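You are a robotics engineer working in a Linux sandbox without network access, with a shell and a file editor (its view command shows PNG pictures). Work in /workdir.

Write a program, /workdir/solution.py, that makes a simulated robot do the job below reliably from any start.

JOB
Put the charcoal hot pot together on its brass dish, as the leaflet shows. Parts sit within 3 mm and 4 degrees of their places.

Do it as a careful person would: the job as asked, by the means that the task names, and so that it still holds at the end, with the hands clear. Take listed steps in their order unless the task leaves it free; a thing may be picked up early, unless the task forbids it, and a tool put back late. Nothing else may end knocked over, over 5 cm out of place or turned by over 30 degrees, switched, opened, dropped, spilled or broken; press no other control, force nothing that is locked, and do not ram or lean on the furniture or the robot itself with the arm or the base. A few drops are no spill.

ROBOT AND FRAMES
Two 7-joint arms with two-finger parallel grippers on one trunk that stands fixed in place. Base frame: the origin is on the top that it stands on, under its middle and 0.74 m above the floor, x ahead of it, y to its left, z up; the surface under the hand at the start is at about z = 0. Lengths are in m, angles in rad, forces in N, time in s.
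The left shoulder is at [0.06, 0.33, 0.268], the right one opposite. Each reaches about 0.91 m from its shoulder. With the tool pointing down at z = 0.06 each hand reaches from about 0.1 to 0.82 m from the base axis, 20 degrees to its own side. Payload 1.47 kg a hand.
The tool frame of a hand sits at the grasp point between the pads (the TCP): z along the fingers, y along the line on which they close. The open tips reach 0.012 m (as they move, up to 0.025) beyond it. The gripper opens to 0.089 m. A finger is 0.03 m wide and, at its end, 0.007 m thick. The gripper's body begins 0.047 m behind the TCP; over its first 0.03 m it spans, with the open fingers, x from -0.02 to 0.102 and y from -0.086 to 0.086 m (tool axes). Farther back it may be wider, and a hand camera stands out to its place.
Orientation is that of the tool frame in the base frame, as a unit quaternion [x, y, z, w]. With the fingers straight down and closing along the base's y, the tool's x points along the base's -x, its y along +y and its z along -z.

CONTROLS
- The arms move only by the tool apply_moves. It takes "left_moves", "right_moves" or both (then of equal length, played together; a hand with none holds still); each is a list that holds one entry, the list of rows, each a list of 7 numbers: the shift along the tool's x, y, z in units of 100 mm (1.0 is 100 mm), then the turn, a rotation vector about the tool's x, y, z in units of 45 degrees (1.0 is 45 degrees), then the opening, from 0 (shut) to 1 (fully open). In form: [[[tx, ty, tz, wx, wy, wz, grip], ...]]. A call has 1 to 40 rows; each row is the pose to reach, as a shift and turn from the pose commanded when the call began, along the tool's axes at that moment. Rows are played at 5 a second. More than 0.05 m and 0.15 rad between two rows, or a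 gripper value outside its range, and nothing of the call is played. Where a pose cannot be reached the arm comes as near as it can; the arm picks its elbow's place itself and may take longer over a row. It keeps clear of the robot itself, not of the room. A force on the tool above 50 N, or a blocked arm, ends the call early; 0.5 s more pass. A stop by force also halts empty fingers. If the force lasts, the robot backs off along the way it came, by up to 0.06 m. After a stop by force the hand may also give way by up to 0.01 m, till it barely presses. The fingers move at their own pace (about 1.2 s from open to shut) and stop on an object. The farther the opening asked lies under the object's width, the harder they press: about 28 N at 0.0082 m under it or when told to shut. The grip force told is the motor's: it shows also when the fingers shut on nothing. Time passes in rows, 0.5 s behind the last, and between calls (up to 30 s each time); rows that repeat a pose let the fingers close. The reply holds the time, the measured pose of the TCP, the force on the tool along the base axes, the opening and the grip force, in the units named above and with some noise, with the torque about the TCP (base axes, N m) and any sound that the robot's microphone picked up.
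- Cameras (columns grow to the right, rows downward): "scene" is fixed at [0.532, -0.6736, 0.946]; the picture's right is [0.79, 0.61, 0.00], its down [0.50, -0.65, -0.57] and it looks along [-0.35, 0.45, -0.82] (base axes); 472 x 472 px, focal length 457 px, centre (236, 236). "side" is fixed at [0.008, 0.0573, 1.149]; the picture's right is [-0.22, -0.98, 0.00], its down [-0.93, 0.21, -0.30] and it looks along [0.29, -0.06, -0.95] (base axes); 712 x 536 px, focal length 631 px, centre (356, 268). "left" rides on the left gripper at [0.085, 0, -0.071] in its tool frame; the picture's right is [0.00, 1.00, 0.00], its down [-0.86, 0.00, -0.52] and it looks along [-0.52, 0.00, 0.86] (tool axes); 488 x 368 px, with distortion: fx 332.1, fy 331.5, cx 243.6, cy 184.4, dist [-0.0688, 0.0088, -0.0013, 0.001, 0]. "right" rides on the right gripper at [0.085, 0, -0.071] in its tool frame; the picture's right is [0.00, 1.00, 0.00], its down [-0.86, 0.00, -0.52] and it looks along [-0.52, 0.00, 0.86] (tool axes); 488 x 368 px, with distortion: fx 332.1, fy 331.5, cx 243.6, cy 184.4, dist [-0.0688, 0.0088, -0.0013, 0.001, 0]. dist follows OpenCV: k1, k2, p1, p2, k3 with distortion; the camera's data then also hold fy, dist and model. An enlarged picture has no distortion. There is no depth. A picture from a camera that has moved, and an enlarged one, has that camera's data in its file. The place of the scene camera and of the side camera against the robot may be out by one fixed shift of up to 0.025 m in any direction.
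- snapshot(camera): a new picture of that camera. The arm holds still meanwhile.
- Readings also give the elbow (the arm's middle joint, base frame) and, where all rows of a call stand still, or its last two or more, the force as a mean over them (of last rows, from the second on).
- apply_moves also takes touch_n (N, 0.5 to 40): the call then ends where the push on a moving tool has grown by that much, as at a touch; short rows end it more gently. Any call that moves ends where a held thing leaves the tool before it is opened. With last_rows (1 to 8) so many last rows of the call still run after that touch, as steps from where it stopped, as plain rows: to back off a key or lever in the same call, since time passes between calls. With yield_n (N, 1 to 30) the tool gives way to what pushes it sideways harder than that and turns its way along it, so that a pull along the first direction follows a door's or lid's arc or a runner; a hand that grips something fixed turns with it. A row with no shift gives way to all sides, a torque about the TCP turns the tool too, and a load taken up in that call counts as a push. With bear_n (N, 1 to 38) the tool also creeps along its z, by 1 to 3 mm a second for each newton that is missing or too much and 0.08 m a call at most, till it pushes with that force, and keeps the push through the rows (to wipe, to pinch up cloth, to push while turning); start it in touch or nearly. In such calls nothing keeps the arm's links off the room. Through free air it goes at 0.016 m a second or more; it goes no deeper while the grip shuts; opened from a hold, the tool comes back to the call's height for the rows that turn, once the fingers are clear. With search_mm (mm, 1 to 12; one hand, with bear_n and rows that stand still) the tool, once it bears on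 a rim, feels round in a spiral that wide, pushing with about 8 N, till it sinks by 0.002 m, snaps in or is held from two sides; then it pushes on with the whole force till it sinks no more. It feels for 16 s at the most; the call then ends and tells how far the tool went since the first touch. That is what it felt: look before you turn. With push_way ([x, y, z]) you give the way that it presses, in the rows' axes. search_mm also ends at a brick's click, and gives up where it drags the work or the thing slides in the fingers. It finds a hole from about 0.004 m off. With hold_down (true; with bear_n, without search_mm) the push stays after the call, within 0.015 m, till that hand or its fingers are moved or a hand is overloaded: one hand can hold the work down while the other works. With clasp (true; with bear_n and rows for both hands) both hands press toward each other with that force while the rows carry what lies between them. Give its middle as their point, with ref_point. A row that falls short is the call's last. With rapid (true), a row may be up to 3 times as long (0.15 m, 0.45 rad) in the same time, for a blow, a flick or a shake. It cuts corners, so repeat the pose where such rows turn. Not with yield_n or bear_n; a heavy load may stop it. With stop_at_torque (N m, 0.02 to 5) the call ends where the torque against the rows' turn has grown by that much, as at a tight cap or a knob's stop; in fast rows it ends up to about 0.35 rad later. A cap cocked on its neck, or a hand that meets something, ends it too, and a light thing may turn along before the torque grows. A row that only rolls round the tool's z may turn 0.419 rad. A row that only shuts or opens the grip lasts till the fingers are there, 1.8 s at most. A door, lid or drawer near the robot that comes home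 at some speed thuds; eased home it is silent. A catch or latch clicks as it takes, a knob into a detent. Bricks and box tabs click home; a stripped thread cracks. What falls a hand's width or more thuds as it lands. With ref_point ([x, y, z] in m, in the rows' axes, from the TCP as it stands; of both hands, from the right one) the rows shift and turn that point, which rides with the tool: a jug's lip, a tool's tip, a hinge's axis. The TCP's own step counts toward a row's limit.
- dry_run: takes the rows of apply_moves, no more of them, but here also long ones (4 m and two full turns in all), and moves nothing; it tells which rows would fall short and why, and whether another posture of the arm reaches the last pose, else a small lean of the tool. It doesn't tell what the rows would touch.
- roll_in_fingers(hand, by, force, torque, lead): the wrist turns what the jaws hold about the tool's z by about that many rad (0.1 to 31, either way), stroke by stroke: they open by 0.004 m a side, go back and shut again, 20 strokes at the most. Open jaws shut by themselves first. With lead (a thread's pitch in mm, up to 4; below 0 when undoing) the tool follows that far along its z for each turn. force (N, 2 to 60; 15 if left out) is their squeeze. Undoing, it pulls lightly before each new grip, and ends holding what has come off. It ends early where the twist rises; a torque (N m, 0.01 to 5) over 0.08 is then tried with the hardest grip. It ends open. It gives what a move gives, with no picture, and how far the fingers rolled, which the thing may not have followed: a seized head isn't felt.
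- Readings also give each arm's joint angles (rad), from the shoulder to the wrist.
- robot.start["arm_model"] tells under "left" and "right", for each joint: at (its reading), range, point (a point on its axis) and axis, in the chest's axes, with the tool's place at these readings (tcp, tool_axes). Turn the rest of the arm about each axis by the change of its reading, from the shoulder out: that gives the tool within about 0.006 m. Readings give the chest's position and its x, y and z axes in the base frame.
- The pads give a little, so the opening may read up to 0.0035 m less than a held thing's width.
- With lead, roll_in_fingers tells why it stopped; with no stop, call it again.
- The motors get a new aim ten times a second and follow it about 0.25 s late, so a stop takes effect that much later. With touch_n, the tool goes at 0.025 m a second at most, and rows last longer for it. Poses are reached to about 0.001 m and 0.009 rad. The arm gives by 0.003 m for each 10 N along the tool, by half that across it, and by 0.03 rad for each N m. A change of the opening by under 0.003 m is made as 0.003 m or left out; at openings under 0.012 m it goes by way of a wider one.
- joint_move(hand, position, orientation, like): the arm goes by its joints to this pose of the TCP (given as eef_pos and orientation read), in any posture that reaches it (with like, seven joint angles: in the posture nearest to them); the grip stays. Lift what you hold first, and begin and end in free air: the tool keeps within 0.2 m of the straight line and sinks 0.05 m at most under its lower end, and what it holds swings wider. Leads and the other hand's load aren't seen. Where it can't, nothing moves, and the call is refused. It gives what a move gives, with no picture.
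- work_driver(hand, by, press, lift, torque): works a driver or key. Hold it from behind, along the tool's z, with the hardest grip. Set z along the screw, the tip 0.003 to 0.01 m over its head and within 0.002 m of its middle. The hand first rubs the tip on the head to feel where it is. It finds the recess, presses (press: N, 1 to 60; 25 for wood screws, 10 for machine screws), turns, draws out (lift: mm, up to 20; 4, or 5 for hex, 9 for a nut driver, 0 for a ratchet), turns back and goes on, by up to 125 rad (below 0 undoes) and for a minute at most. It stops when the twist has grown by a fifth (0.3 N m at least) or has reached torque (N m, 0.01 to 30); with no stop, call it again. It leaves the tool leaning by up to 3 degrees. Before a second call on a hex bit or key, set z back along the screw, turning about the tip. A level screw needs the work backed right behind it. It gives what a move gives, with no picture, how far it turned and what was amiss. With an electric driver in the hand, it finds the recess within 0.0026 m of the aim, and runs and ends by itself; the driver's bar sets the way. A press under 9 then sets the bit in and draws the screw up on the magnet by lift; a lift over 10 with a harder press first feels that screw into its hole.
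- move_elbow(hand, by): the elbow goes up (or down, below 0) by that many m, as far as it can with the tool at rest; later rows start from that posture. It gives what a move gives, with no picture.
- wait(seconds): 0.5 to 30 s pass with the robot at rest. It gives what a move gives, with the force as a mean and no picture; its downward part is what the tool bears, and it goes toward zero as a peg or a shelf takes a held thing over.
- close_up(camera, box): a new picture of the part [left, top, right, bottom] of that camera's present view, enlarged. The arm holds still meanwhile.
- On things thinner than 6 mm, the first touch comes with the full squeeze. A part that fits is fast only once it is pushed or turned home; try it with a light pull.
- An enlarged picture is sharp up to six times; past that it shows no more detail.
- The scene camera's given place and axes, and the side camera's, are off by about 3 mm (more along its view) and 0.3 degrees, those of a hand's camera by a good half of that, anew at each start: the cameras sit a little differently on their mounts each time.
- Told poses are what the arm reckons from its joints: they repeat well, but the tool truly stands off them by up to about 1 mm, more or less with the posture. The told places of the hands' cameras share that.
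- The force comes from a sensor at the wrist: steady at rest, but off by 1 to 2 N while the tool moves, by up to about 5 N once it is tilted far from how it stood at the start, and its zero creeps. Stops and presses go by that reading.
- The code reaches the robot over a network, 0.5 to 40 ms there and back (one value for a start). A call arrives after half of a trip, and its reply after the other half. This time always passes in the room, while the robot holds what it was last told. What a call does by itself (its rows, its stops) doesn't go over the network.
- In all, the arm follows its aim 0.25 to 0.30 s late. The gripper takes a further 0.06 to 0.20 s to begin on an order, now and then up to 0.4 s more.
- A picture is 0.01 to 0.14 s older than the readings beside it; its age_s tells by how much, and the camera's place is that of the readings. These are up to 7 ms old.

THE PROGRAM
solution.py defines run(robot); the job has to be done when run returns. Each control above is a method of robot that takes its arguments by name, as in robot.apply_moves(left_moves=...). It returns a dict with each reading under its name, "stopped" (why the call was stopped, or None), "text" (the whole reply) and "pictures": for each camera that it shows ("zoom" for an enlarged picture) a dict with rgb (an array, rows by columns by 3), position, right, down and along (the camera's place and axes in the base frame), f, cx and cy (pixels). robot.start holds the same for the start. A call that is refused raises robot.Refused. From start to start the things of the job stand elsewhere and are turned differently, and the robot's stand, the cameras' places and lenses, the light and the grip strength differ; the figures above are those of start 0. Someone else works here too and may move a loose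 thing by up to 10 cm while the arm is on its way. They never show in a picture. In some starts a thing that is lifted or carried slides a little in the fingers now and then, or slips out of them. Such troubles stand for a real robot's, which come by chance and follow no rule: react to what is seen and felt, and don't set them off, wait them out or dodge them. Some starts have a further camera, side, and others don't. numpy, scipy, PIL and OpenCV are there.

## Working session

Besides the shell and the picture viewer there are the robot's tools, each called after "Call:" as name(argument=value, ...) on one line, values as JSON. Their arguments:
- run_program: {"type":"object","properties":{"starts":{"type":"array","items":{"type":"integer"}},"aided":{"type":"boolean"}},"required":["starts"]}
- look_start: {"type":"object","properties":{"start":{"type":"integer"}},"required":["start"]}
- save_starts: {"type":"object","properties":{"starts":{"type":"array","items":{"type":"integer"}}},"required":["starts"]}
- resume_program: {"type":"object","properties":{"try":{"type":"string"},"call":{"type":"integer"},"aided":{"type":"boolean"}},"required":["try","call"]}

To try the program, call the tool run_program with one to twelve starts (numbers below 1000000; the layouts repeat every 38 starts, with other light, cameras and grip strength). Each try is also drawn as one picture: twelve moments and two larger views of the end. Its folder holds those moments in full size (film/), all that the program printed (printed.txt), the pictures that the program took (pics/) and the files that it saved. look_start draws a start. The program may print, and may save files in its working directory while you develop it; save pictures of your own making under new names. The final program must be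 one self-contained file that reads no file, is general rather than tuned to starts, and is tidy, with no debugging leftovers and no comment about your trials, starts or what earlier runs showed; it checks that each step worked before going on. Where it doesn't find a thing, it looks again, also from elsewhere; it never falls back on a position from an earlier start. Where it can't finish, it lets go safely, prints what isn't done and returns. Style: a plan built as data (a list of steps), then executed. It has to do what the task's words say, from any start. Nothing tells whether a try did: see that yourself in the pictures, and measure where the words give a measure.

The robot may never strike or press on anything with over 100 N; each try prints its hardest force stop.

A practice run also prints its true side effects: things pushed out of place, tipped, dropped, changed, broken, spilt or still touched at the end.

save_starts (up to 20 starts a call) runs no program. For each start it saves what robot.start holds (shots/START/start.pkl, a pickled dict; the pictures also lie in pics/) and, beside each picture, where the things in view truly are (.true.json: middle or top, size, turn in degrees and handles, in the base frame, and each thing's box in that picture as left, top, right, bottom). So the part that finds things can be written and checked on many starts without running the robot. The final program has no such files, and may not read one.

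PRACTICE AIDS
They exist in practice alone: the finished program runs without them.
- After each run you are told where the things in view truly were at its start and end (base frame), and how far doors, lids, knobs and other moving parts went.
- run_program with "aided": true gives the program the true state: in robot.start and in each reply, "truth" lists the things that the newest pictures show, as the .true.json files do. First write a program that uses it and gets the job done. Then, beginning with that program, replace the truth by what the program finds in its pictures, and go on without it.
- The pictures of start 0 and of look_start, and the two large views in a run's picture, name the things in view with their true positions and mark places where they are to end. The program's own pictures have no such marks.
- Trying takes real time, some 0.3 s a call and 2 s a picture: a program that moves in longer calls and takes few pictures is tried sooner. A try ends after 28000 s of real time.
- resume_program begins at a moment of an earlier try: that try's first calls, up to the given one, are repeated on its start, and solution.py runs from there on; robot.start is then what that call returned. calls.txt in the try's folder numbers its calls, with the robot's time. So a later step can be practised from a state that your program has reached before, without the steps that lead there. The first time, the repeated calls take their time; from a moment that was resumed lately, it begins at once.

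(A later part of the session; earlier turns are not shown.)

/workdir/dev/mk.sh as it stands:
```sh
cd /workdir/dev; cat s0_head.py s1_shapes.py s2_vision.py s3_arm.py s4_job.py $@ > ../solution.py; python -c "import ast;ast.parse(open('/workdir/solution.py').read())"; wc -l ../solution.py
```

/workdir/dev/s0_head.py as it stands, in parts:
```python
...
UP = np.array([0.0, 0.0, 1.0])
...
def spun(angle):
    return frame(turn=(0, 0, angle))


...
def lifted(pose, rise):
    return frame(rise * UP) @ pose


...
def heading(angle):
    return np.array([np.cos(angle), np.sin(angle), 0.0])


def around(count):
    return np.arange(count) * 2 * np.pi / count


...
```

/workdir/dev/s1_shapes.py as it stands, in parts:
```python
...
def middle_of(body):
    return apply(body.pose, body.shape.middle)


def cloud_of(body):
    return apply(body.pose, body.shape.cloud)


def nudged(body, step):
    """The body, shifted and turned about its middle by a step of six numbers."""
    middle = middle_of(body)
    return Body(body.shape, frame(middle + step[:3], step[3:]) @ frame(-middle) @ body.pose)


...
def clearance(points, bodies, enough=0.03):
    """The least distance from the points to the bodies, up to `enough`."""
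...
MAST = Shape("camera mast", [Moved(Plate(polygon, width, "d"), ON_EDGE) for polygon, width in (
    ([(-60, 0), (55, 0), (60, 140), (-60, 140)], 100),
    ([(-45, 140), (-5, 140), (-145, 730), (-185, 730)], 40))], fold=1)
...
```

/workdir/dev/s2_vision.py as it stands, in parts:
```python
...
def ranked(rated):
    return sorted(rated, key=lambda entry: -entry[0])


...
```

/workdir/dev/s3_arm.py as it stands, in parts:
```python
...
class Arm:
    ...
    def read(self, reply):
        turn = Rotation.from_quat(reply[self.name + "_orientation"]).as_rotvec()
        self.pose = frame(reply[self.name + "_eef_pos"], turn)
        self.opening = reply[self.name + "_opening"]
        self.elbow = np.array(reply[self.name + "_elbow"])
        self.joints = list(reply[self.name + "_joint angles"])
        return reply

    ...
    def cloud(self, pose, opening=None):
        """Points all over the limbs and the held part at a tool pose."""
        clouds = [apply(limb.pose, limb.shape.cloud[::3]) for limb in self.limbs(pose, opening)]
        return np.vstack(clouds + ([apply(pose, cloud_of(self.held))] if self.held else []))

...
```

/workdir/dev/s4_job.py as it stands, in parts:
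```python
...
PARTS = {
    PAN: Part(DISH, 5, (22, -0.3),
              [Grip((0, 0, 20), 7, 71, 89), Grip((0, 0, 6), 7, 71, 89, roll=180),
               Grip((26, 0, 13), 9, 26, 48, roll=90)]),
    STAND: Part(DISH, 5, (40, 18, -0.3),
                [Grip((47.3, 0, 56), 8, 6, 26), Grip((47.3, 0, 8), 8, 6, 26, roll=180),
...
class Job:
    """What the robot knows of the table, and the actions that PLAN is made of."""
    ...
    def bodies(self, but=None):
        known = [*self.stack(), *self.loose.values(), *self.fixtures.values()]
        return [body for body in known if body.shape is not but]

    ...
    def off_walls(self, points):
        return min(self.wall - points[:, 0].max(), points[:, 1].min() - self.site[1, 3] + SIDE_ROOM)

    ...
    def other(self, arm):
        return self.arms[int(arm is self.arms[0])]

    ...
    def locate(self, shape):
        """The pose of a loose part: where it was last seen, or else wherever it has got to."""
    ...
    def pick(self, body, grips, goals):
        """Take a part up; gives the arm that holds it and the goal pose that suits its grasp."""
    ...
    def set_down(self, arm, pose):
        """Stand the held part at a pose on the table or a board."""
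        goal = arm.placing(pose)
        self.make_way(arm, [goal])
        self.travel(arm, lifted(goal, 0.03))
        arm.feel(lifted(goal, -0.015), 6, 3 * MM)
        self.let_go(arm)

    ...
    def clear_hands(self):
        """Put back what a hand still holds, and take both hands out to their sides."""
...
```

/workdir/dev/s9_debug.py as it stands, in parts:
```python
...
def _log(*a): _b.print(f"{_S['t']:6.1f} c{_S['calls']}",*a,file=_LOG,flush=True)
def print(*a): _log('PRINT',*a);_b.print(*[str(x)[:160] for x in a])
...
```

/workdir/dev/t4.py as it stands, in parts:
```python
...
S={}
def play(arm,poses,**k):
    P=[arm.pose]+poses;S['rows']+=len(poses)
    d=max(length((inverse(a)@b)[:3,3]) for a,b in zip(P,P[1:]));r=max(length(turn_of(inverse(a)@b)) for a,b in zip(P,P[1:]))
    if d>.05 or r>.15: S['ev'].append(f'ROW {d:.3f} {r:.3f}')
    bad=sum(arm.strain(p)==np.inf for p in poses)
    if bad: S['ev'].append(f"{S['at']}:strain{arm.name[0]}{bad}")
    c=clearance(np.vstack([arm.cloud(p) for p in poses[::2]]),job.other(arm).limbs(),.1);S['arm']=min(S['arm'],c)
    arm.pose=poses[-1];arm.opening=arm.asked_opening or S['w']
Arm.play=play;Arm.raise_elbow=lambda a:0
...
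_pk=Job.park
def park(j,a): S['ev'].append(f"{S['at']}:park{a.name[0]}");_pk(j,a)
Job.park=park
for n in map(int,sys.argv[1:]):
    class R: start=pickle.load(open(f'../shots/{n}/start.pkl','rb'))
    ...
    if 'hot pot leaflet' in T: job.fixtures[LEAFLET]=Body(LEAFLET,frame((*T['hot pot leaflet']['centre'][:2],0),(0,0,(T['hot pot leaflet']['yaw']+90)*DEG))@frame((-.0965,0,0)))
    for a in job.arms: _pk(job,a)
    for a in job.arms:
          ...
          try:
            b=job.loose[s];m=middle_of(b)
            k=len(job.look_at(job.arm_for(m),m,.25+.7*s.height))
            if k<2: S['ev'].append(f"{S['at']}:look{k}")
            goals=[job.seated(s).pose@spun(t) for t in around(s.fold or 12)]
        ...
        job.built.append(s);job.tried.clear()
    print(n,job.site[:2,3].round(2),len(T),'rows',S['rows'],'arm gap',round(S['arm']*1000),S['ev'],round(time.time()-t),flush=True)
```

```bash
cd /workdir/dev && python - <<'E'
s=open('t4.py').read()
s=s.replace("    arm.pose=poses[-1];","""    pts=np.vstack([arm.cloud(p) for p in poses[::2]])
    for nm,c,lim in (('col',clearance(pts,[job.other(arm).column]),.005),('mast',clearance(pts,[job.fixtures[MAST]]),.008),('wall',job.off_walls(pts),0),('leaf',clearance(pts,list(job.fixtures.values())[1:]),.008)):
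        if c<lim: S['ev'].append(f"{S['at']}:{nm}{arm.name[0]}{c*1000:.0f}")
    arm.pose=poses[-1];""")
s=s.replace("    if bad: S","    if bad>4 and S['at']!='cal': S")
s=s.replace("""def park(j,a): S['ev'].append(f"{S['at']}:park{a.name[0]}");_pk(j,a)""","def park(j,a): _pk(j,a)")
s=s.replace("for n in map(int,sys.argv[1:]):","for N in range(int(sys.argv[1]),int(sys.argv[2])):\n    n=N%26;rng=np.random.default_rng(N)")
s=s.replace("            b=job.loose[s];m=middle_of(b)","""            for _ in range(50):
                b=nudged(job.loose[s],np.r_[rng.uniform(.05,.1)*heading(rng.uniform(0,6.28)),0,0,0])
                flat=np.vstack([cloud_of(b)[::5]*(1,1,0)+z*UP for z in (.015,.03,.06,.1,.125)])
                if clearance(flat,job.bodies(but=s)+[a.column for a in job.arms])>.015: break
            else: b=job.loose[s]
            job.loose[s]=b;m=middle_of(b);S['at']+=str((m[:2]*100).round().astype(int).tolist()).replace(' ','')""")
s=s.replace("if k<2: S","if k<1: S")
s=s.replace("    print(n,job.site","    if S['ev'] or S['arm']<.015: print(N,n,job.site").replace("len(T),'rows',S['rows'],","")
s=s.replace("    for a in job.arms: _pk(job,a)","    job.wall=.755\n    for a in job.arms: _pk(job,a)")
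open('t6.py','w').write(s)
E
(timeout 570 python t6.py 0 39 > o1.txt 2>&1 & timeout 570 python t6.py 39 78 > o2.txt 2>&1; wait); cat o1.txt o2.txt | cut -c1-260
```

```text
20 20 [ 0.3  -0.22] arm gap 68 ['grate[2,-46]:strainr16'] 12
74 22 [ 0.36 -0.08] arm gap 20 ['pan[4,11]:strainl5'] 11
```

```bash
cd /workdir/dev && cat > x_move.py <<'E'

# ---- shuffle test: the robot stands a part in an awkward place, then forgets that it did
_bu=Job.fit_part;_MV={}
def _fit_part(job,shape):
    rng=_MV.setdefault('rng',np.random.default_rng(int(job.arms[0].lens['rgb'].sum())+5))
    if shape not in _MV and not _MV.setdefault(shape,rng.random()>.55):
        old=job.locate(shape);C=[]
        for _ in range(40):
            b=nudged(old,np.r_[rng.uniform(.05,.1)*heading(rng.uniform(0,6.28)),0,0,0])
            flat=np.vstack([cloud_of(b)[::5]*(1,1,0)+z*UP for z in (.015,.03,.06,.1,.125)])
            c=clearance(flat,job.bodies(but=shape)+[a.column for a in job.arms],.2)
            if c>.016: C.append((-c,b))
        b=ranked(C[:5]+[(-9,old)])[0][1];p=lifted(b.pose,.003-cloud_of(b)[:,2].min())
        try:
            job.set_down(*job.pick(old,PARTS[shape].grips[:1],lambda g:[p@spun(t) for t in around(8)]))
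            _log('TEST MOVE',shape.name,middle_of(b).round(3))
        except Trouble as e: _log('TEST MOVE FAILED',shape.name,middle_of(b).round(3),e)
        job.clear_hands();job.loose[shape]=old;job.tried.clear()
    return _bu(job,shape)
Job.fit_part=_fit_part
E
sh mk.sh s9_debug.py x_move.py
```

```text
1812 ../solution.py
```

Call:
run_program(starts=[78,79,81,85,96,115,127,93], aided=true)

```text
start 78: the program ran to its end; ended at 1312 s after 636 calls; force stops 0; side effects: none; picture: runs/026_start78/film.png
truly, at the start (base frame, m): brass dish middle [0.278, -0.162, 0.01], turned 5.0 degrees; ash pan middle [0.173, 0.042, 0.018], turned -136.0 degrees; brass fire stand middle [0.183, 0.203, 0.038], turned -68.0 degrees; iron grate middle [0.234, -0.387, 0.025], turned -14.0 degrees; charcoal briquette middle [0.333, 0.034, 0.03], turned 61.0 degrees; copper hot pot middle [0.5, 0.232, 0.07], turned 176.0 degrees; copper ring lid middle [0.527, -0.585, 0.031], turned 172.0 degrees; chimney pipe middle [0.481, -0.017, 0.036], turned 10.0 degrees; damper cap middle [0.34, -0.384, 0.027], turned -12.0 degrees; hot pot leaflet middle [0.638, -0.17, 0.133], turned -90.0 degrees; white board middle [0.363, 0.14, 0.005], turned -90.0 degrees; cream board middle [0.36, -0.524, 0.005], turned -89.0 degrees
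truly, at the end (base frame, m): brass dish middle [0.278, -0.162, 0.01], turned 5.0 degrees; ash pan middle [0.278, -0.161, 0.018], turned -169.0 degrees; brass fire stand middle [0.278, -0.162, 0.036], turned -128.0 degrees; iron grate middle [0.278, -0.162, 0.06], turned 81.0 degrees; charcoal briquette middle [0.277, -0.162, 0.071], turned 51.0 degrees; copper hot pot middle [0.278, -0.161, 0.117], turned -128.0 degrees; copper ring lid middle [0.278, -0.162, 0.141], turned -128.0 degrees; chimney pipe middle [0.278, -0.161, 0.191], turned -27.0 degrees; damper cap middle [0.278, -0.161, 0.227], turned 76.0 degrees; cream board middle [0.36, -0.524, 0.005], turned -89.0 degrees; white board middle [0.363, 0.14, 0.005], turned -90.0 degrees; bamboo tray middle [0.528, 0.5, 0.011], turned -90.0 degrees
The hot pot is put together.
robot 1312s real 1598s cpu 317s pics 166

start 79: the program ran to its end; ended at 1509 s after 734 calls; force stops 0; side effects: none; picture: runs/026_start79/film.png
truly, at the start (base frame, m): brass dish middle [0.428, -0.203, 0.01], turned 98.0 degrees; ash pan middle [0.213, 0.085, 0.023], turned -178.0 degrees; brass fire stand middle [0.171, 0.222, 0.037], turned -100.0 degrees; iron grate middle [0.194, -0.36, 0.023], turned 165.0 degrees; charcoal briquette middle [0.336, 0.006, 0.03], turned 88.0 degrees; copper hot pot middle [0.395, 0.237, 0.07], turned 113.0 degrees; broth divider middle [0.171, -0.569, 0.026], turned 115.0 degrees; copper ring lid middle [0.471, -0.542, 0.032], turned -165.0 degrees; chimney pipe middle [0.483, 0.017, 0.036], turned 163.0 degrees; damper cap middle [0.442, -0.348, 0.027], turned 70.0 degrees; cream board middle [0.362, -0.494, 0.005], turned -91.0 degrees; white board middle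 [0.361, 0.156, 0.005], turned -90.0 degrees; hot pot leaflet middle [0.638, -0.197, 0.133], turned -90.0 degrees
truly, at the end (base frame, m): brass dish middle [0.428, -0.203, 0.01], turned 98.0 degrees; brass fire stand middle [0.428, -0.203, 0.036], turned -161.0 degrees; iron grate middle [0.428, -0.203, 0.06], turned -101.0 degrees; charcoal briquette middle [0.428, -0.203, 0.071], turned 79.0 degrees; copper hot pot middle [0.428, -0.203, 0.117], turned 19.0 degrees; broth divider middle [0.44, -0.189, 0.094], turned -41.0 degrees; copper ring lid middle [0.428, -0.203, 0.141], turned 19.0 degrees; chimney pipe middle [0.428, -0.203, 0.191], turned 153.0 degrees; damper cap middle [0.428, -0.202, 0.227], turned 116.0 degrees; white board middle [0.361, 0.156, 0.005], turned -90.0 degrees; cream board middle [0.362, -0.494, 0.005], turned -91.0 degrees; bamboo tray middle [0.528, 0.5, 0.011], turned -90.0 degrees
fit the iron grate: the right hand was stopped in row 10 (right hand): the held thing left the tool; the commanded pose is now the measured one
The hot pot is put together.
robot 1509s real 1799s cpu 358s pics 187

start 81: the program ran to its end; ended at 1258 s after 608 calls; force stops 0; side effects: none; picture: runs/026_start81/film.png
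truly, at the start (base frame, m): brass dish middle [0.385, 0.0, 0.01], turned 155.0 degrees; ash pan middle [0.164, 0.201, 0.018], turned 83.0 degrees; brass fire stand middle [0.217, 0.347, 0.041], turned 125.0 degrees; iron grate middle [0.153, -0.201, 0.02], turned 25.0 degrees; charcoal briquette middle [0.326, 0.196, 0.03], turned -134.0 degrees; copper hot pot middle [0.455, 0.418, 0.07], turned -91.0 degrees; broth divider middle [0.221, -0.423, 0.031], turned -113.0 degrees; copper ring lid middle [0.475, -0.453, 0.029], turned 109.0 degrees; chimney pipe middle [0.488, 0.211, 0.036], turned 20.0 degrees; damper cap middle [0.454, -0.193, 0.027], turned -89.0 degrees; white board middle [0.352, 0.342, 0.005], turned -88.0 degrees; hot pot leaflet middle [0.647, 0.078, 0.133], turned -89.0 degrees; cream board middle [0.346, -0.315, 0.005], turned -94.0 degrees
truly, at the end (base frame, m): brass dish middle [0.385, 0.0, 0.01], turned 155.0 degrees; ash pan middle [0.385, -0.001, 0.018], turned 115.0 degrees; brass fire stand middle [0.385, -0.001, 0.036], turned 6.0 degrees; iron grate middle [0.385, -0.001, 0.06], turned 36.0 degrees; charcoal briquette middle [0.385, -0.001, 0.071], turned -115.0 degrees; copper hot pot middle [0.384, -0.002, 0.117], turned -174.0 degrees; copper ring lid middle [0.386, -0.002, 0.141], turned -173.0 degrees; chimney pipe middle [0.385, -0.002, 0.191], turned -22.0 degrees; damper cap middle [0.385, -0.001, 0.227], turned -55.0 degrees; white board middle [0.352, 0.342, 0.005], turned -88.0 degrees; cream board middle [0.346, -0.315, 0.005], turned -94.0 degrees; bamboo tray middle [0.528, 0.7, 0.011], turned -90.0 degrees
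fit the broth divider: the right hand was stopped in row 14 (right hand): the held thing left the tool; the commanded pose is now the measured one
fit the broth divider: the right hand was stopped in row 16 (right hand): the held thing left the tool; the commanded pose is now the measured one
The hot pot is put together.
robot 1258s real 1575s cpu 328s pics 164

start 85: the program ran to its end; ended at 1367 s after 654 calls; force stops 0; side effects: none; picture: runs/026_start85/film.png
truly, at the start (base frame, m): brass dish middle [0.362, -0.166, 0.01], turned -177.0 degrees; ash pan middle [0.142, -0.019, 0.013], turned 57.0 degrees; brass fire stand middle [0.207, 0.211, 0.041], turned 12.0 degrees; iron grate middle [0.192, -0.395, 0.024], turned -47.0 degrees; charcoal briquette middle [0.361, 0.009, 0.03], turned 0.0 degrees; copper hot pot middle [0.398, 0.244, 0.07], turned 96.0 degrees; broth divider middle [0.206, -0.586, 0.029], turned -82.0 degrees; copper ring lid middle [0.492, -0.644, 0.029], turned -176.0 degrees; chimney pipe middle [0.433, 0.007, 0.036], turned -92.0 degrees; damper cap middle [0.366, -0.369, 0.027], turned 85.0 degrees; hot pot leaflet middle [0.649, -0.156, 0.133], turned -90.0 degrees; white board middle [0.352, 0.124, 0.005], turned -92.0 degrees; cream board middle [0.362, -0.518, 0.005], turned -88.0 degrees
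truly, at the end (base frame, m): brass dish middle [0.362, -0.166, 0.01], turned -177.0 degrees; ash pan middle [0.363, -0.166, 0.018], turned 56.0 degrees; brass fire stand middle [0.363, -0.166, 0.036], turned 0.0 degrees; iron grate middle [0.363, -0.166, 0.06], turned -90.0 degrees; charcoal briquette middle [0.363, -0.167, 0.071], turned 0.0 degrees; copper hot pot middle [0.363, -0.164, 0.117], turned 0.0 degrees; broth divider middle [0.346, -0.175, 0.094], turned 120.0 degrees; copper ring lid middle [0.362, -0.165, 0.141], turned 0.0 degrees; chimney pipe middle [0.362, -0.164, 0.191], turned -95.0 degrees; damper cap middle [0.362, -0.164, 0.227], turned 117.0 degrees; cream board middle [0.362, -0.518, 0.005], turned -88.0 degrees; white board middle [0.352, 0.124, 0.005], turned -92.0 degrees; bamboo tray middle [0.528, 0.5, 0.011], turned -90.0 degrees
The hot pot is put together.
robot 1367s real 1712s cpu 345s pics 176

start 96: the program ran to its end; ended at 1549 s after 743 calls; force stops 0; side effects: none; picture: runs/026_start96/film.png
truly, at the start (base frame, m): brass dish middle [0.296, -0.218, 0.01], turned -89.0 degrees; ash pan middle [0.138, -0.059, 0.02], turned 126.0 degrees; brass fire stand middle [0.208, 0.151, 0.041], turned -173.0 degrees; iron grate middle [0.105, -0.484, 0.02], turned -137.0 degrees; charcoal briquette middle [0.283, -0.062, 0.03], turned -170.0 degrees; copper hot pot middle [0.441, 0.146, 0.07], turned 167.0 degrees; broth divider middle [0.143, -0.671, 0.029], turned -128.0 degrees; copper ring lid middle [0.479, -0.592, 0.031], turned -164.0 degrees; chimney pipe middle [0.375, -0.039, 0.036], turned 52.0 degrees; damper cap middle [0.374, -0.382, 0.023], turned 54.0 degrees; cream board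 middle [0.31, -0.556, 0.005], turned -88.0 degrees; white board middle [0.313, 0.09, 0.005], turned -90.0 degrees; hot pot leaflet middle [0.598, -0.242, 0.133], turned -89.0 degrees
truly, at the end (base frame, m): brass dish middle [0.296, -0.218, 0.01], turned -89.0 degrees; ash pan middle [0.296, -0.217, 0.018], turned 66.0 degrees; brass fire stand middle [0.296, -0.218, 0.036], turned -158.0 degrees; iron grate middle [0.296, -0.218, 0.06], turned -68.0 degrees; charcoal briquette middle [0.296, -0.218, 0.071], turned -158.0 degrees; copper hot pot middle [0.297, -0.217, 0.117], turned -158.0 degrees; broth divider middle [0.308, -0.203, 0.094], turned -38.0 degrees; copper ring lid middle [0.297, -0.218, 0.141], turned 22.0 degrees; chimney pipe middle [0.297, -0.217, 0.191], turned 18.0 degrees; damper cap middle [0.296, -0.217, 0.227], turned 139.0 degrees; cream board middle [0.31, -0.556, 0.005], turned -88.0 degrees; white board middle [0.313, 0.09, 0.005], turned -90.0 degrees; bamboo tray middle [0.478, 0.45, 0.011], turned -90.0 degrees
fit the iron grate: the iron grate has moved
The hot pot is put together.
robot 1548s real 1863s cpu 367s pics 184

start 115: the program ran to its end; ended at 1286 s after 621 calls; force stops 0; side effects: none; picture: runs/026_start115/film.png
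truly, at the start (base frame, m): brass dish middle [0.362, 0.119, 0.01], turned -64.0 degrees; ash pan middle [0.212, 0.341, 0.023], turned -39.0 degrees; brass fire stand middle [0.199, 0.538, 0.041], turned 82.0 degrees; iron grate middle [0.191, -0.135, 0.025], turned -162.0 degrees; charcoal briquette middle [0.357, 0.317, 0.03], turned -145.0 degrees; copper hot pot middle [0.475, 0.53, 0.07], turned -57.0 degrees; broth divider middle [0.236, -0.305, 0.033], turned 15.0 degrees; copper ring lid middle [0.47, -0.294, 0.031], turned -162.0 degrees; chimney pipe middle [0.488, 0.302, 0.036], turned 129.0 degrees; damper cap middle [0.315, -0.049, 0.027], turned 2.0 degrees; white board middle [0.358, 0.457, 0.005], turned -89.0 degrees; hot pot leaflet middle [0.647, 0.114, 0.133], turned -90.0 degrees; cream board middle [0.339, -0.206, 0.005], turned -82.0 degrees; bamboo tray middle [0.528, 0.8, 0.011], turned -90.0 degrees
truly, at the end (base frame, m): brass dish middle [0.362, 0.119, 0.01], turned -64.0 degrees; ash pan middle [0.363, 0.12, 0.018], turned -99.0 degrees; brass fire stand middle [0.362, 0.119, 0.036], turned -29.0 degrees; iron grate middle [0.363, 0.119, 0.06], turned -149.0 degrees; charcoal briquette middle [0.362, 0.119, 0.071], turned -149.0 degrees; copper hot pot middle [0.363, 0.119, 0.117], turned 151.0 degrees; broth divider middle [0.345, 0.12, 0.094], turned 90.0 degrees; copper ring lid middle [0.362, 0.119, 0.141], turned -29.0 degrees; chimney pipe middle [0.363, 0.12, 0.191], turned 98.0 degrees; damper cap middle [0.363, 0.12, 0.227], turned 33.0 degrees; white board middle [0.358, 0.457, 0.005], turned -89.0 degrees; cream board middle [0.339, -0.206, 0.005], turned -82.0 degrees; bamboo tray middle [0.528, 0.8, 0.011], turned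 -90.0 degrees
The hot pot is put together.
robot 1286s real 1566s cpu 302s pics 163

start 127: the program ran to its end; ended at 1357 s after 670 calls; force stops 0; side effects: none; picture: runs/026_start127/film.png
truly, at the start (base frame, m): brass dish middle [0.4, 0.234, 0.01], turned -1.0 degrees; ash pan middle [0.182, 0.385, 0.019], turned 176.0 degrees; brass fire stand middle [0.272, 0.609, 0.041], turned -176.0 degrees; iron grate middle [0.137, 0.072, 0.015], turned 135.0 degrees; charcoal briquette middle [0.304, 0.391, 0.03], turned -155.0 degrees; copper hot pot middle [0.501, 0.6, 0.07], turned 173.0 degrees; broth divider middle [0.192, -0.14, 0.031], turned -143.0 degrees; copper ring lid middle [0.42, -0.236, 0.032], turned 67.0 degrees; chimney pipe middle [0.485, 0.412, 0.036], turned 147.0 degrees; damper cap middle [0.393, 0.056, 0.027], turned -26.0 degrees; cream board middle [0.347, -0.081, 0.005], turned -89.0 degrees; hot pot leaflet middle [0.638, 0.23, 0.133], turned -90.0 degrees; white board middle [0.363, 0.54, 0.005], turned -90.0 degrees
truly, at the end (base frame, m): brass dish middle [0.4, 0.234, 0.01], turned -1.0 degrees; ash pan middle [0.401, 0.234, 0.018], turned 117.0 degrees; brass fire stand middle [0.4, 0.234, 0.036], turned 125.0 degrees; iron grate middle [0.401, 0.234, 0.06], turned -175.0 degrees; charcoal briquette middle [0.4, 0.234, 0.071], turned -176.0 degrees; copper hot pot middle [0.401, 0.234, 0.117], turned 124.0 degrees; broth divider middle [0.385, 0.224, 0.094], turned 125.0 degrees; copper ring lid middle [0.4, 0.234, 0.141], turned 125.0 degrees; chimney pipe middle [0.4, 0.234, 0.191], turned 77.0 degrees; damper cap middle [0.4, 0.234, 0.227], turned 172.0 degrees; white board middle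 [0.363, 0.54, 0.005], turned -90.0 degrees; cream board middle [0.347, -0.081, 0.005], turned -89.0 degrees; bamboo tray middle [0.528, 0.9, 0.011], turned -90.0 degrees
The hot pot is put together.
robot 1357s real 1602s cpu 303s pics 170

start 93: the program ran to its end; ended at 1248 s after 613 calls; force stops 0; side effects: none; picture: runs/026_start93/film.png
truly, at the start (base frame, m): brass dish middle [0.343, -0.062, 0.01], turned -79.0 degrees; ash pan middle [0.125, 0.15, 0.019], turned -64.0 degrees; brass fire stand middle [0.22, 0.36, 0.041], turned 81.0 degrees; iron grate middle [0.281, -0.242, 0.025], turned 168.0 degrees; charcoal briquette middle [0.322, 0.107, 0.03], turned 94.0 degrees; copper hot pot middle [0.496, 0.277, 0.07], turned -172.0 degrees; broth divider middle [0.203, -0.455, 0.029], turned -57.0 degrees; copper ring lid middle [0.507, -0.443, 0.032], turned -134.0 degrees; chimney pipe middle [0.397, 0.129, 0.036], turned -101.0 degrees; damper cap middle [0.415, -0.267, 0.027], turned -21.0 degrees; white board middle [0.335, 0.257, 0.005], turned -101.0 degrees; hot pot leaflet middle [0.64, -0.059, 0.133], turned -90.0 degrees; cream board middle [0.363, -0.38, 0.005], turned -90.0 degrees
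truly, at the end (base frame, m): brass dish middle [0.343, -0.062, 0.01], turned -79.0 degrees; ash pan middle [0.343, -0.062, 0.018], turned -75.0 degrees; brass fire stand middle [0.343, -0.063, 0.036], turned 21.0 degrees; charcoal briquette middle [0.344, -0.063, 0.071], turned 21.0 degrees; copper hot pot middle [0.343, -0.063, 0.117], turned -159.0 degrees; broth divider middle [0.337, -0.045, 0.094], turned 21.0 degrees; copper ring lid middle [0.342, -0.062, 0.141], turned 21.0 degrees; chimney pipe middle [0.343, -0.062, 0.191], turned -23.0 degrees; damper cap middle [0.343, -0.062, 0.227], turned 0.0 degrees; cream board middle [0.363, -0.38, 0.005], turned -90.0 degrees; white board middle [0.335, 0.257, 0.005], turned -101.0 degrees; bamboo tray middle [0.528, 0.6, 0.011], turned -90.0 degrees
The hot pot is put together.
robot 1248s real 1551s cpu 277s pics 160
```

```bash
cd /workdir/dev && cat mk.sh && wc -l s0_head.py s1_shapes.py s2_vision.py s3_arm.py s4_job.py && cat s0_head.py s1_shapes.py
```

```text
cd /workdir/dev; cat s0_head.py s1_shapes.py s2_vision.py s3_arm.py s4_job.py $@ > ../solution.py; python -c "import ast;ast.parse(open('/workdir/solution.py').read())"; wc -l ../solution.py
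  121 s0_head.py
  298 s1_shapes.py
  359 s2_vision.py
  204 s3_arm.py
  729 s4_job.py
 1711 total
"""Assemble the charcoal hot pot on its brass dish.

The hand cameras find each part by fitting its known shape to the edges in the pictures.
One hand fetches a part while the other watches it being lined up over its seat.
PLAN, near the end of the file, lists the steps; run() carries them out.
"""
import itertools
from collections import namedtuple
from contextlib import suppress
from functools import lru_cache

import cv2
import numpy as np
from scipy.spatial.transform import Rotation

MM = 0.001
DEG = np.pi / 180
UP = np.array([0.0, 0.0, 1.0])


class Trouble(Exception):
    """A step did not go as meant; it may be tried again."""


class OutOfReach(Trouble):
    """A hand cannot get to where it is wanted."""


class NoGrasp(Trouble):
    """A part lies so that no hand can take it to where it is wanted."""


# ---------------------------------------------------------------- poses (4 x 4 matrices)

def frame(position=(0, 0, 0), turn=(0, 0, 0)):
    pose = np.eye(4)
    pose[:3, :3] = cv2.Rodrigues(np.array(turn, float))[0]
    pose[:3, 3] = position
    return pose


def spun(angle):
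    return frame(turn=(0, 0, angle))


def pitched(angle):
    return frame(turn=(0, angle, 0))


def lifted(pose, rise):
    return frame(rise * UP) @ pose


def inverse(pose):
    return np.linalg.inv(pose)


def apply(pose, points):
    return points @ pose[:3, :3].T + pose[:3, 3]


def length(vector):
    return np.linalg.norm(vector, axis=-1)


def unit(vector):
    return vector / np.maximum(length(vector), 1e-12)[..., None]


def wrap(angle, period=2 * np.pi):
    return (angle + period / 2) % period - period / 2


def bearing(vector):
    return np.arctan2(vector[1], vector[0])


def heading(angle):
    return np.array([np.cos(angle), np.sin(angle), 0.0])


def around(count):
    return np.arange(count) * 2 * np.pi / count


def turn_of(pose):
    return Rotation.from_matrix(pose[:3, :3]).as_rotvec()


def mean_pose(poses):
    poses = np.array(poses)
    return frame(poses[:, :3, 3].mean(0), Rotation.from_matrix(poses[:, :3, :3]).mean().as_rotvec())


def is_near(pose, other, shift, turn):
    miss = inverse(pose) @ other
    return length(miss[:3, 3]) < shift and length(turn_of(miss)) < turn


def swing(start, end):
    """The shortest rotation (as a vector) that takes one direction to another."""
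    axis = np.cross(start, end)
    return unit(axis) * np.arctan2(length(axis), start @ end)


def tilt_of(pose):
    return np.arccos(np.clip(pose[2, 2], -1, 1))


def yaw_of(pose):
    return np.arctan2(pose[1, 0] - pose[0, 1], pose[0, 0] + pose[1, 1])


FLIP = frame(turn=(np.pi, 0, 0))


def pointing_down(position, yaw, pitch=0.0):
    """A tool pose with the fingers down and the camera on the side that yaw names."""
    return frame(position, (0, 0, yaw)) @ FLIP @ pitched(pitch)


# ---------------------------------------------------------------- shapes (given in mm)

COLOURS = "bcds"  # brass, copper, dark, steel


class Outline:
    """A table of the signed distance to a polygon."""
    CELL = 0.25 * MM

    def __init__(self, corners):
        self.low = corners.min(0) - 30 * MM
        self.size = ((corners.max(0) + 30 * MM - self.low) / self.CELL).astype(int)
        inside = np.zeros(self.size[::-1], np.uint8)
        cells = np.round((corners - self.low) / self.CELL * 16).astype(np.int32)
        cv2.fillPoly(inside, [cells], 1, shift=4)
        self.table = self.CELL * (cv2.distanceTransform(1 - inside, cv2.DIST_L2, 5)
                                  - cv2.distanceTransform(inside, cv2.DIST_L2, 5) + inside)

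    def distance(self, a, b):
        i, j = (a - self.low[0]) / self.CELL + 0.5, (b - self.low[1]) / self.CELL + 0.5
        column, row = np.clip(i, 0, self.size[0] - 1), np.clip(j, 0, self.size[1] - 1)
        beyond = np.maximum(np.abs(i - column), np.abs(j - row)) * self.CELL
        return self.table[row.astype(int), column.astype(int)] + beyond


def ring(radius, z, step=3 * MM):
    """Samples of a level circle, as rows of point and tangent."""
    a = around(int(np.clip(2 * np.pi * radius / step, 12, 108)))
    return np.c_[radius * np.cos(a), radius * np.sin(a), z + 0 * a, -np.sin(a), np.cos(a), 0 * a]


def line(start, end, step=3 * MM):
    count = max(1, round(length(end - start) / step))
    share = (np.arange(count)[:, None] + 0.5) / count
    return np.c_[start + share * (end - start), np.tile(unit(end - start), (count, 1))]


def loop(corners):
    return np.vstack([line(a, b) for a, b in zip(corners, np.roll(corners, -1, 0))])


def moved_edges(pose, edges):
    return np.c_[apply(pose, edges[:, :3]), edges[:, 3:] @ pose[:3, :3].T]


class Lathe:
    """A profile (r, z) turned about the z axis; smooth corners show no edge."""

    def __init__(self, profile, colours, smooth=()):
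        corners = np.array(profile) * MM
        self.sides = list(zip(corners, np.roll(corners, -1, 0)))
        on_axis = corners[0, 0] == 0
        self.outline = Outline(np.vstack([corners, corners[::-1] * (-1, 1)]) if on_axis else corners)
        self.edges = np.vstack([ring(r, z) for k, (r, z) in enumerate(corners) if r and k not in smooth])
        skin = [(ring(r, z, 5 * MM)[:, :3], COLOURS.index(colour))
                for (a, b), colour in zip(self.sides, itertools.cycle(colours))
                for r, z in line(a, b, 4 * MM)[:, :2] if r > 0]
        self.skin = np.vstack([points for points, _ in skin])
        self.colours = np.concatenate([[colour] * len(points) for points, colour in skin])

    def distance(self, points):
        x, y = points[..., 0], points[..., 1]
        return self.outline.distance(np.sqrt(x * x + y * y), points[..., 2])

    def contours(self, eye):
        """The lines along which the outer walls turn away from the eye."""
        for (r0, z0), (r1, z1) in self.sides:
            if z1 - z0 > 3 * MM:
                cosine = (r0 + (r1 - r0) * (eye[2] - z0) / (z1 - z0)) / max(length(eye[:2]), 1e-9)
                for side in (-1, 1) if abs(cosine) < 1 else ():
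                    out = heading(bearing(eye) + side * np.arccos(cosine))
                    yield line(r0 * out + z0 * UP, r1 * out + z1 * UP)


class Plate:
    """A polygon in the x-y plane, with a thickness."""

    def __init__(self, polygon, thickness, colour):
        corners = np.array(polygon) * MM
        self.half = thickness * MM / 2
        self.outline = Outline(corners)
        low, high = (np.c_[corners, np.full(len(corners), z)] for z in (-self.half, self.half))
        posts = [line(a, b) for a, b in zip(low, high)] if thickness > 8 else []
        self.edges = np.vstack([loop(low), loop(high)] + posts)
        (x0, y0), (x1, y1) = corners.min(0), corners.max(0)
        grid = np.mgrid[x0:x1:4 * MM, y0:y1:4 * MM, 0:1].reshape(3, -1).T
        grid = grid[self.outline.distance(grid[:, 0], grid[:, 1]) < -MM]
        walls = [loop(low)[:, :3] + rise for rise in line(0 * UP, 2 * self.half * UP, 5 * MM)[:, :3]]
        self.skin = np.vstack([grid - self.half * UP, grid + self.half * UP] + walls)
        self.colours = np.full(len(self.skin), COLOURS.index(colour))

    def distance(self, points):
        return np.maximum(self.outline.distance(points[..., 0], points[..., 1]),
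                          np.abs(points[..., 2]) - self.half)

    def contours(self, eye):
        return ()


class Wire:
    """A round wire bent along a polygon in the x-y plane."""

    def __init__(self, polygon, radius, colour):
        corners = np.array(polygon) * MM
        self.radius, self.outline = radius * MM, Outline(corners)
        self.core = loop(np.c_[corners, np.zeros(len(corners))])
        self.edges, self.skin = np.zeros((0, 6)), self.core[:, :3] + self.radius * UP
        self.colours = np.full(len(self.skin), COLOURS.index(colour))

    def distance(self, points):
        return np.hypot(self.outline.distance(points[..., 0], points[..., 1]), points[..., 2]) - self.radius

    def contours(self, eye):
        across = self.radius * unit(np.cross(self.core[:, 3:], eye - self.core[:, :3]))
        return [self.core + side * np.c_[across, 0 * across] for side in (-1, 1)]


class Moved:
    """A solid at a pose."""

    def __init__(self, solid, pose):
        self.solid, self.pose, self.into = solid, pose, inverse(pose)
        self.edges, self.skin = moved_edges(pose, solid.edges), apply(pose, solid.skin)
        self.colours = solid.colours

    def distance(self, points):
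        return self.solid.distance(apply(self.into, points))

    def contours(self, eye):
        return [moved_edges(self.pose, edges) for edges in self.solid.contours(apply(self.into, eye))]


class Shape:
    """A rigid union of solids. It looks the same in `fold` turns about z (0: in all)."""

    def __init__(self, name, solids, marks=(), fold=0):
        self.name, self.solids, self.fold = name, solids, fold
        self.edges = np.vstack([solid.edges for solid in solids] + list(marks))
        self.skin = np.vstack([solid.skin for solid in solids])
        self.colours = np.concatenate([solid.colours for solid in solids])
        self.cloud = np.vstack([self.edges[:, :3], self.skin[::3]])
        low, high = self.cloud.min(0), self.cloud.max(0)
        self.middle = (low[2] + high[2]) / 2 * UP
        self.height = high[2]
        self.radius = length(self.cloud[:, :2]).max()
        self.bound = length(self.cloud - self.middle).max()

    def distance(self, points):
        return np.minimum.reduce([solid.distance(points) for solid in self.solids])

    def hides(self, points, eye):
        """Which points have this shape between them and the eye (all in its own frame)."""
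        rays = unit(eye - points)
        along = ((self.middle - points) * rays).sum(1)
        half = np.sqrt(np.maximum(self.bound ** 2 - length(self.middle - points) ** 2 + along ** 2, 0))
        gone = np.maximum(along - half, 0.7 * MM)
        end = np.minimum(along + half, length(eye - points))
        hidden = np.zeros(len(points), bool)
        active = np.flatnonzero(gone < end)
        while len(active):
            steps = gone[active, None] + np.arange(6) * 1.2 * MM
            gaps = self.distance(points[active, None] + steps[..., None] * rays[active, None])
            hidden[active] = gaps.min(1) < -0.2 * MM
            gone[active] = steps[:, -1] + np.maximum(gaps[:, -1], 1.2 * MM)
            active = active[~hidden[active] & (gone[active] < end[active])]
        return hidden

    def lines_from(self, eye):
        return np.vstack([self.edges] + [lines for solid in self.solids for lines in solid.contours(eye)])

    def edges_from(self, eye):
        edges = self.lines_from(eye)
        return edges[~self.hides(edges[:, :3], eye)]

    def skin_from(self, eye):
        """Up to 120 points of the surface that face the eye, and their colours."""
        facing = self.distance(self.skin + 3 * MM * unit(eye - self.skin))
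        picked = np.flatnonzero(facing >= min(1.2 * MM, np.quantile(facing, 0.9)))
        picked = picked[::len(picked) // 120 + 1]
        picked = picked[~self.hides(self.skin[picked], eye)]
        return self.skin[picked], self.colours[picked]


Body = namedtuple("Body", "shape pose")


def middle_of(body):
    return apply(body.pose, body.shape.middle)


def cloud_of(body):
    return apply(body.pose, body.shape.cloud)


def nudged(body, step):
    """The body, shifted and turned about its middle by a step of six numbers."""
    middle = middle_of(body)
    return Body(body.shape, frame(middle + step[:3], step[3:]) @ frame(-middle) @ body.pose)


def turned_over(body):
    return nudged(body, np.r_[0, 0, 0, np.pi * body.pose[:3, 1]])


def step_between(body, other):
    return np.r_[middle_of(other) - middle_of(body), turn_of(other.pose @ inverse(body.pose))]


def clearance(points, bodies, enough=0.03):
    """The least distance from the points to the bodies, up to `enough`."""
    for shape, pose in bodies:
        near = points[length(points - apply(pose, shape.middle)) < shape.bound + enough]
        if len(near):
            enough = min(enough, shape.distance(apply(inverse(pose), near)).min())
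    return enough


def skyline(points, bodies, margin):
    """The height of the bodies under the points, or less than `margin` beside them."""
    def cells(cloud):
        return tuple(np.clip(cloud[..., k] / (5 * MM) + 250, 0, 499).astype(int) for k in (0, 1))

    heights, width = np.zeros((500, 500), np.float32), 2 * round(margin / (5 * MM)) + 1
    for cloud in map(cloud_of, bodies):
        np.maximum.at(heights, cells(cloud), cloud[:, 2])
    return cv2.dilate(heights, cv2.getStructuringElement(cv2.MORPH_ELLIPSE, (width, width)))[cells(points)]


def knob(x, top):
    profile = [(0, -22), (6.2, -22), (8.9, -7.7), (8.5, -2), (0, 0)]
    return Moved(Lathe(profile, "d", smooth=(1, 2)), frame((x * MM, 0, top * MM)))


ON_EDGE = frame(turn=(np.pi / 2, 0, 0))  # puts a plate's polygon into the x-z plane
ACROSS = spun(np.pi / 2) @ ON_EDGE  # and into the y-z plane
SLOT = loop(np.array([(17, -2, 6), (38, -2, 6), (38, 2, 6), (17, 2, 6)]) * MM)
HANDLE = [(81, 17.4), (99, 15.2), (103.1, 10.5), (103.1, -10.5), (99, -15.2), (81, -17.4), (83, 0)]
FIN = [(44.5, 0), (63, 0), (80, 24), (80, 46), (42, 46), (41.5, 28)]

DISH = Shape("brass dish", [Lathe(
    [(0, 0), (70, 0), (84.2, 18), (81, 19.3), (69.1, 5), (45.6, 5), (45.6, 12), (43.6, 14),
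     (37.9, 14), (36.3, 12), (36.3, 5), (0, 5)], "b", smooth=(1,))])
PAN = Shape("ash pan", [Lathe(
    [(0, 0), (34.3, 0), (35.5, 1.2), (35.5, 26), (32.5, 26), (32.5, 4), (0, 4)], "s", smooth=(5,))])
STAND = Shape("fire stand", [Lathe(
    [(46.5, 0), (50.5, 0), (50.5, 62), (46.4, 62), (46.4, 40), (38, 40), (38, 36), (46.5, 36)], "b")])
GRATE = Shape("iron grate", [Lathe(
    [(0, 0), (43.8, 0), (45, 1.2), (45, 6), (6.1, 6), (6.1, 28), (4.5, 30), (0, 30)], "d")],
    marks=[moved_edges(spun(a), SLOT) for a in around(12)], fold=12)
BRIQUETTE = Shape("charcoal briquette", [Moved(
    Plate([23.5 * heading(a + np.pi / 2)[:2] for a in around(6)], 40, "d"), frame(20 * MM * UP))],
    marks=[ring(7 * MM, 0), ring(7 * MM, 40 * MM)], fold=6)
POT = Shape("copper pot", [Lathe(
    [(41.8, 0), (44.1, 0), (45.7, 1.8), (45.7, 10), (66, 10), (85, 40), (85, 68), (82, 68), (82, 41),
     (64.5, 14), (42.5, 14), (35.2, 66.2), (28, 120), (24.9, 120)], "cccccccsssscdd", smooth=(5, 8))]
    + [Moved(Wire(HANDLE, 2.7, "b"), frame(56 * MM * UP, a * UP)) for a in around(2)], fold=2)
DIVIDER = Shape("broth divider", [Lathe([(39.9, 28), (43.4, 28), (43.4, 46), (39.9, 46)], "s")]
                + [Moved(Plate(FIN, 3, "s"), spun(a) @ ACROSS) for a in around(3)], fold=3)
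LID = Shape("ring lid", [Lathe(
    [(76.5, 0), (79.2, 0), (81, 1.5), (81, 6), (87, 6), (87, 9), (77, 10.9), (34.9, 26.8),
     (34.9, 23.4), (76.5, 7.7)], "c"), knob(58, 43), knob(-58, 43)], fold=2)
PIPE = Shape("chimney pipe", [Lathe(
    [(21, 0), (23, 0), (24, 1.2), (24, 12), (28.5, 12), (24.1, 52), (21, 52)], "b")])
CAP = Shape("damper cap", [Lathe(
    [(0, 0), (19, 0), (20.2, 1.2), (20.2, 7), (27, 7), (27, 9), (6.6, 13), (0, 13)], "c"), knob(0, 33)])

LEAFLET = Shape("leaflet", [Moved(Plate([(0, 0), (193, 0), (137, 265)], 420, "s"), ON_EDGE)], fold=1)

# The gripper. A finger's origin is at the tip of its pad, which faces -y.
FULL_OPENING = 0.089
FINGER = Shape("finger", [Moved(Plate(polygon, width, "d"), ACROSS) for polygon, width in (
    ([(0, 0), (7, 0), (7, -44), (0, -44)], 30),
    ([(7, -9), (13.5, -9), (13.5, -44), (7, -44)], 17),
    ([(3, -44), (17, -44), (21, -52), (10, -66), (0, -66)], 27),
    ([(21, -52), (41, -72), (41, -84), (10, -84), (10, -66)], 18))])
PALM = Shape("palm", [Moved(Plate(polygon, width, "s"), ON_EDGE) for polygon, width in (
    ([(-20, -44), (20, -44), (28, -62), (38, -130), (45, -150), (45, -230), (-45, -230),
      (-45, -150), (-38, -130), (-28, -62)], 100),
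    ([(-54, -76), (-30, -76), (-30, -130), (-54, -130)], 34),
    ([(30, -108), (70, -80), (66, -70), (90, -56), (108, -90), (84, -106), (30, -128)], 28))])
LINK = Shape("link of an arm", [Lathe([(0, -60), (52, -60), (52, 150), (0, 150)], "s")])
COLUMN = Shape("column of an arm, with room for its shoulder to turn", [Lathe(
    [(0, -268), (63, -268), (63, -100), (120, -100), (120, 300), (0, 300)], "s")])
MAST = Shape("camera mast", [Moved(Plate(polygon, width, "d"), ON_EDGE) for polygon, width in (
    ([(-60, 0), (55, 0), (60, 140), (-60, 140)], 100),
    ([(-45, 140), (-5, 140), (-145, 730), (-185, 730)], 40))], fold=1)


def tip_reach(opening):
    """How far the fingertips stand beyond the TCP; the fingers swing on links."""
    return np.sqrt(0.055 ** 2 - (opening / 2 - 0.009) ** 2) - 0.030


def fingers(tool, opening):
    pad = frame((0, opening / 2, tip_reach(opening)))
    return [Body(FINGER, tool @ spun(side) @ pad) for side in (0, np.pi)]
```

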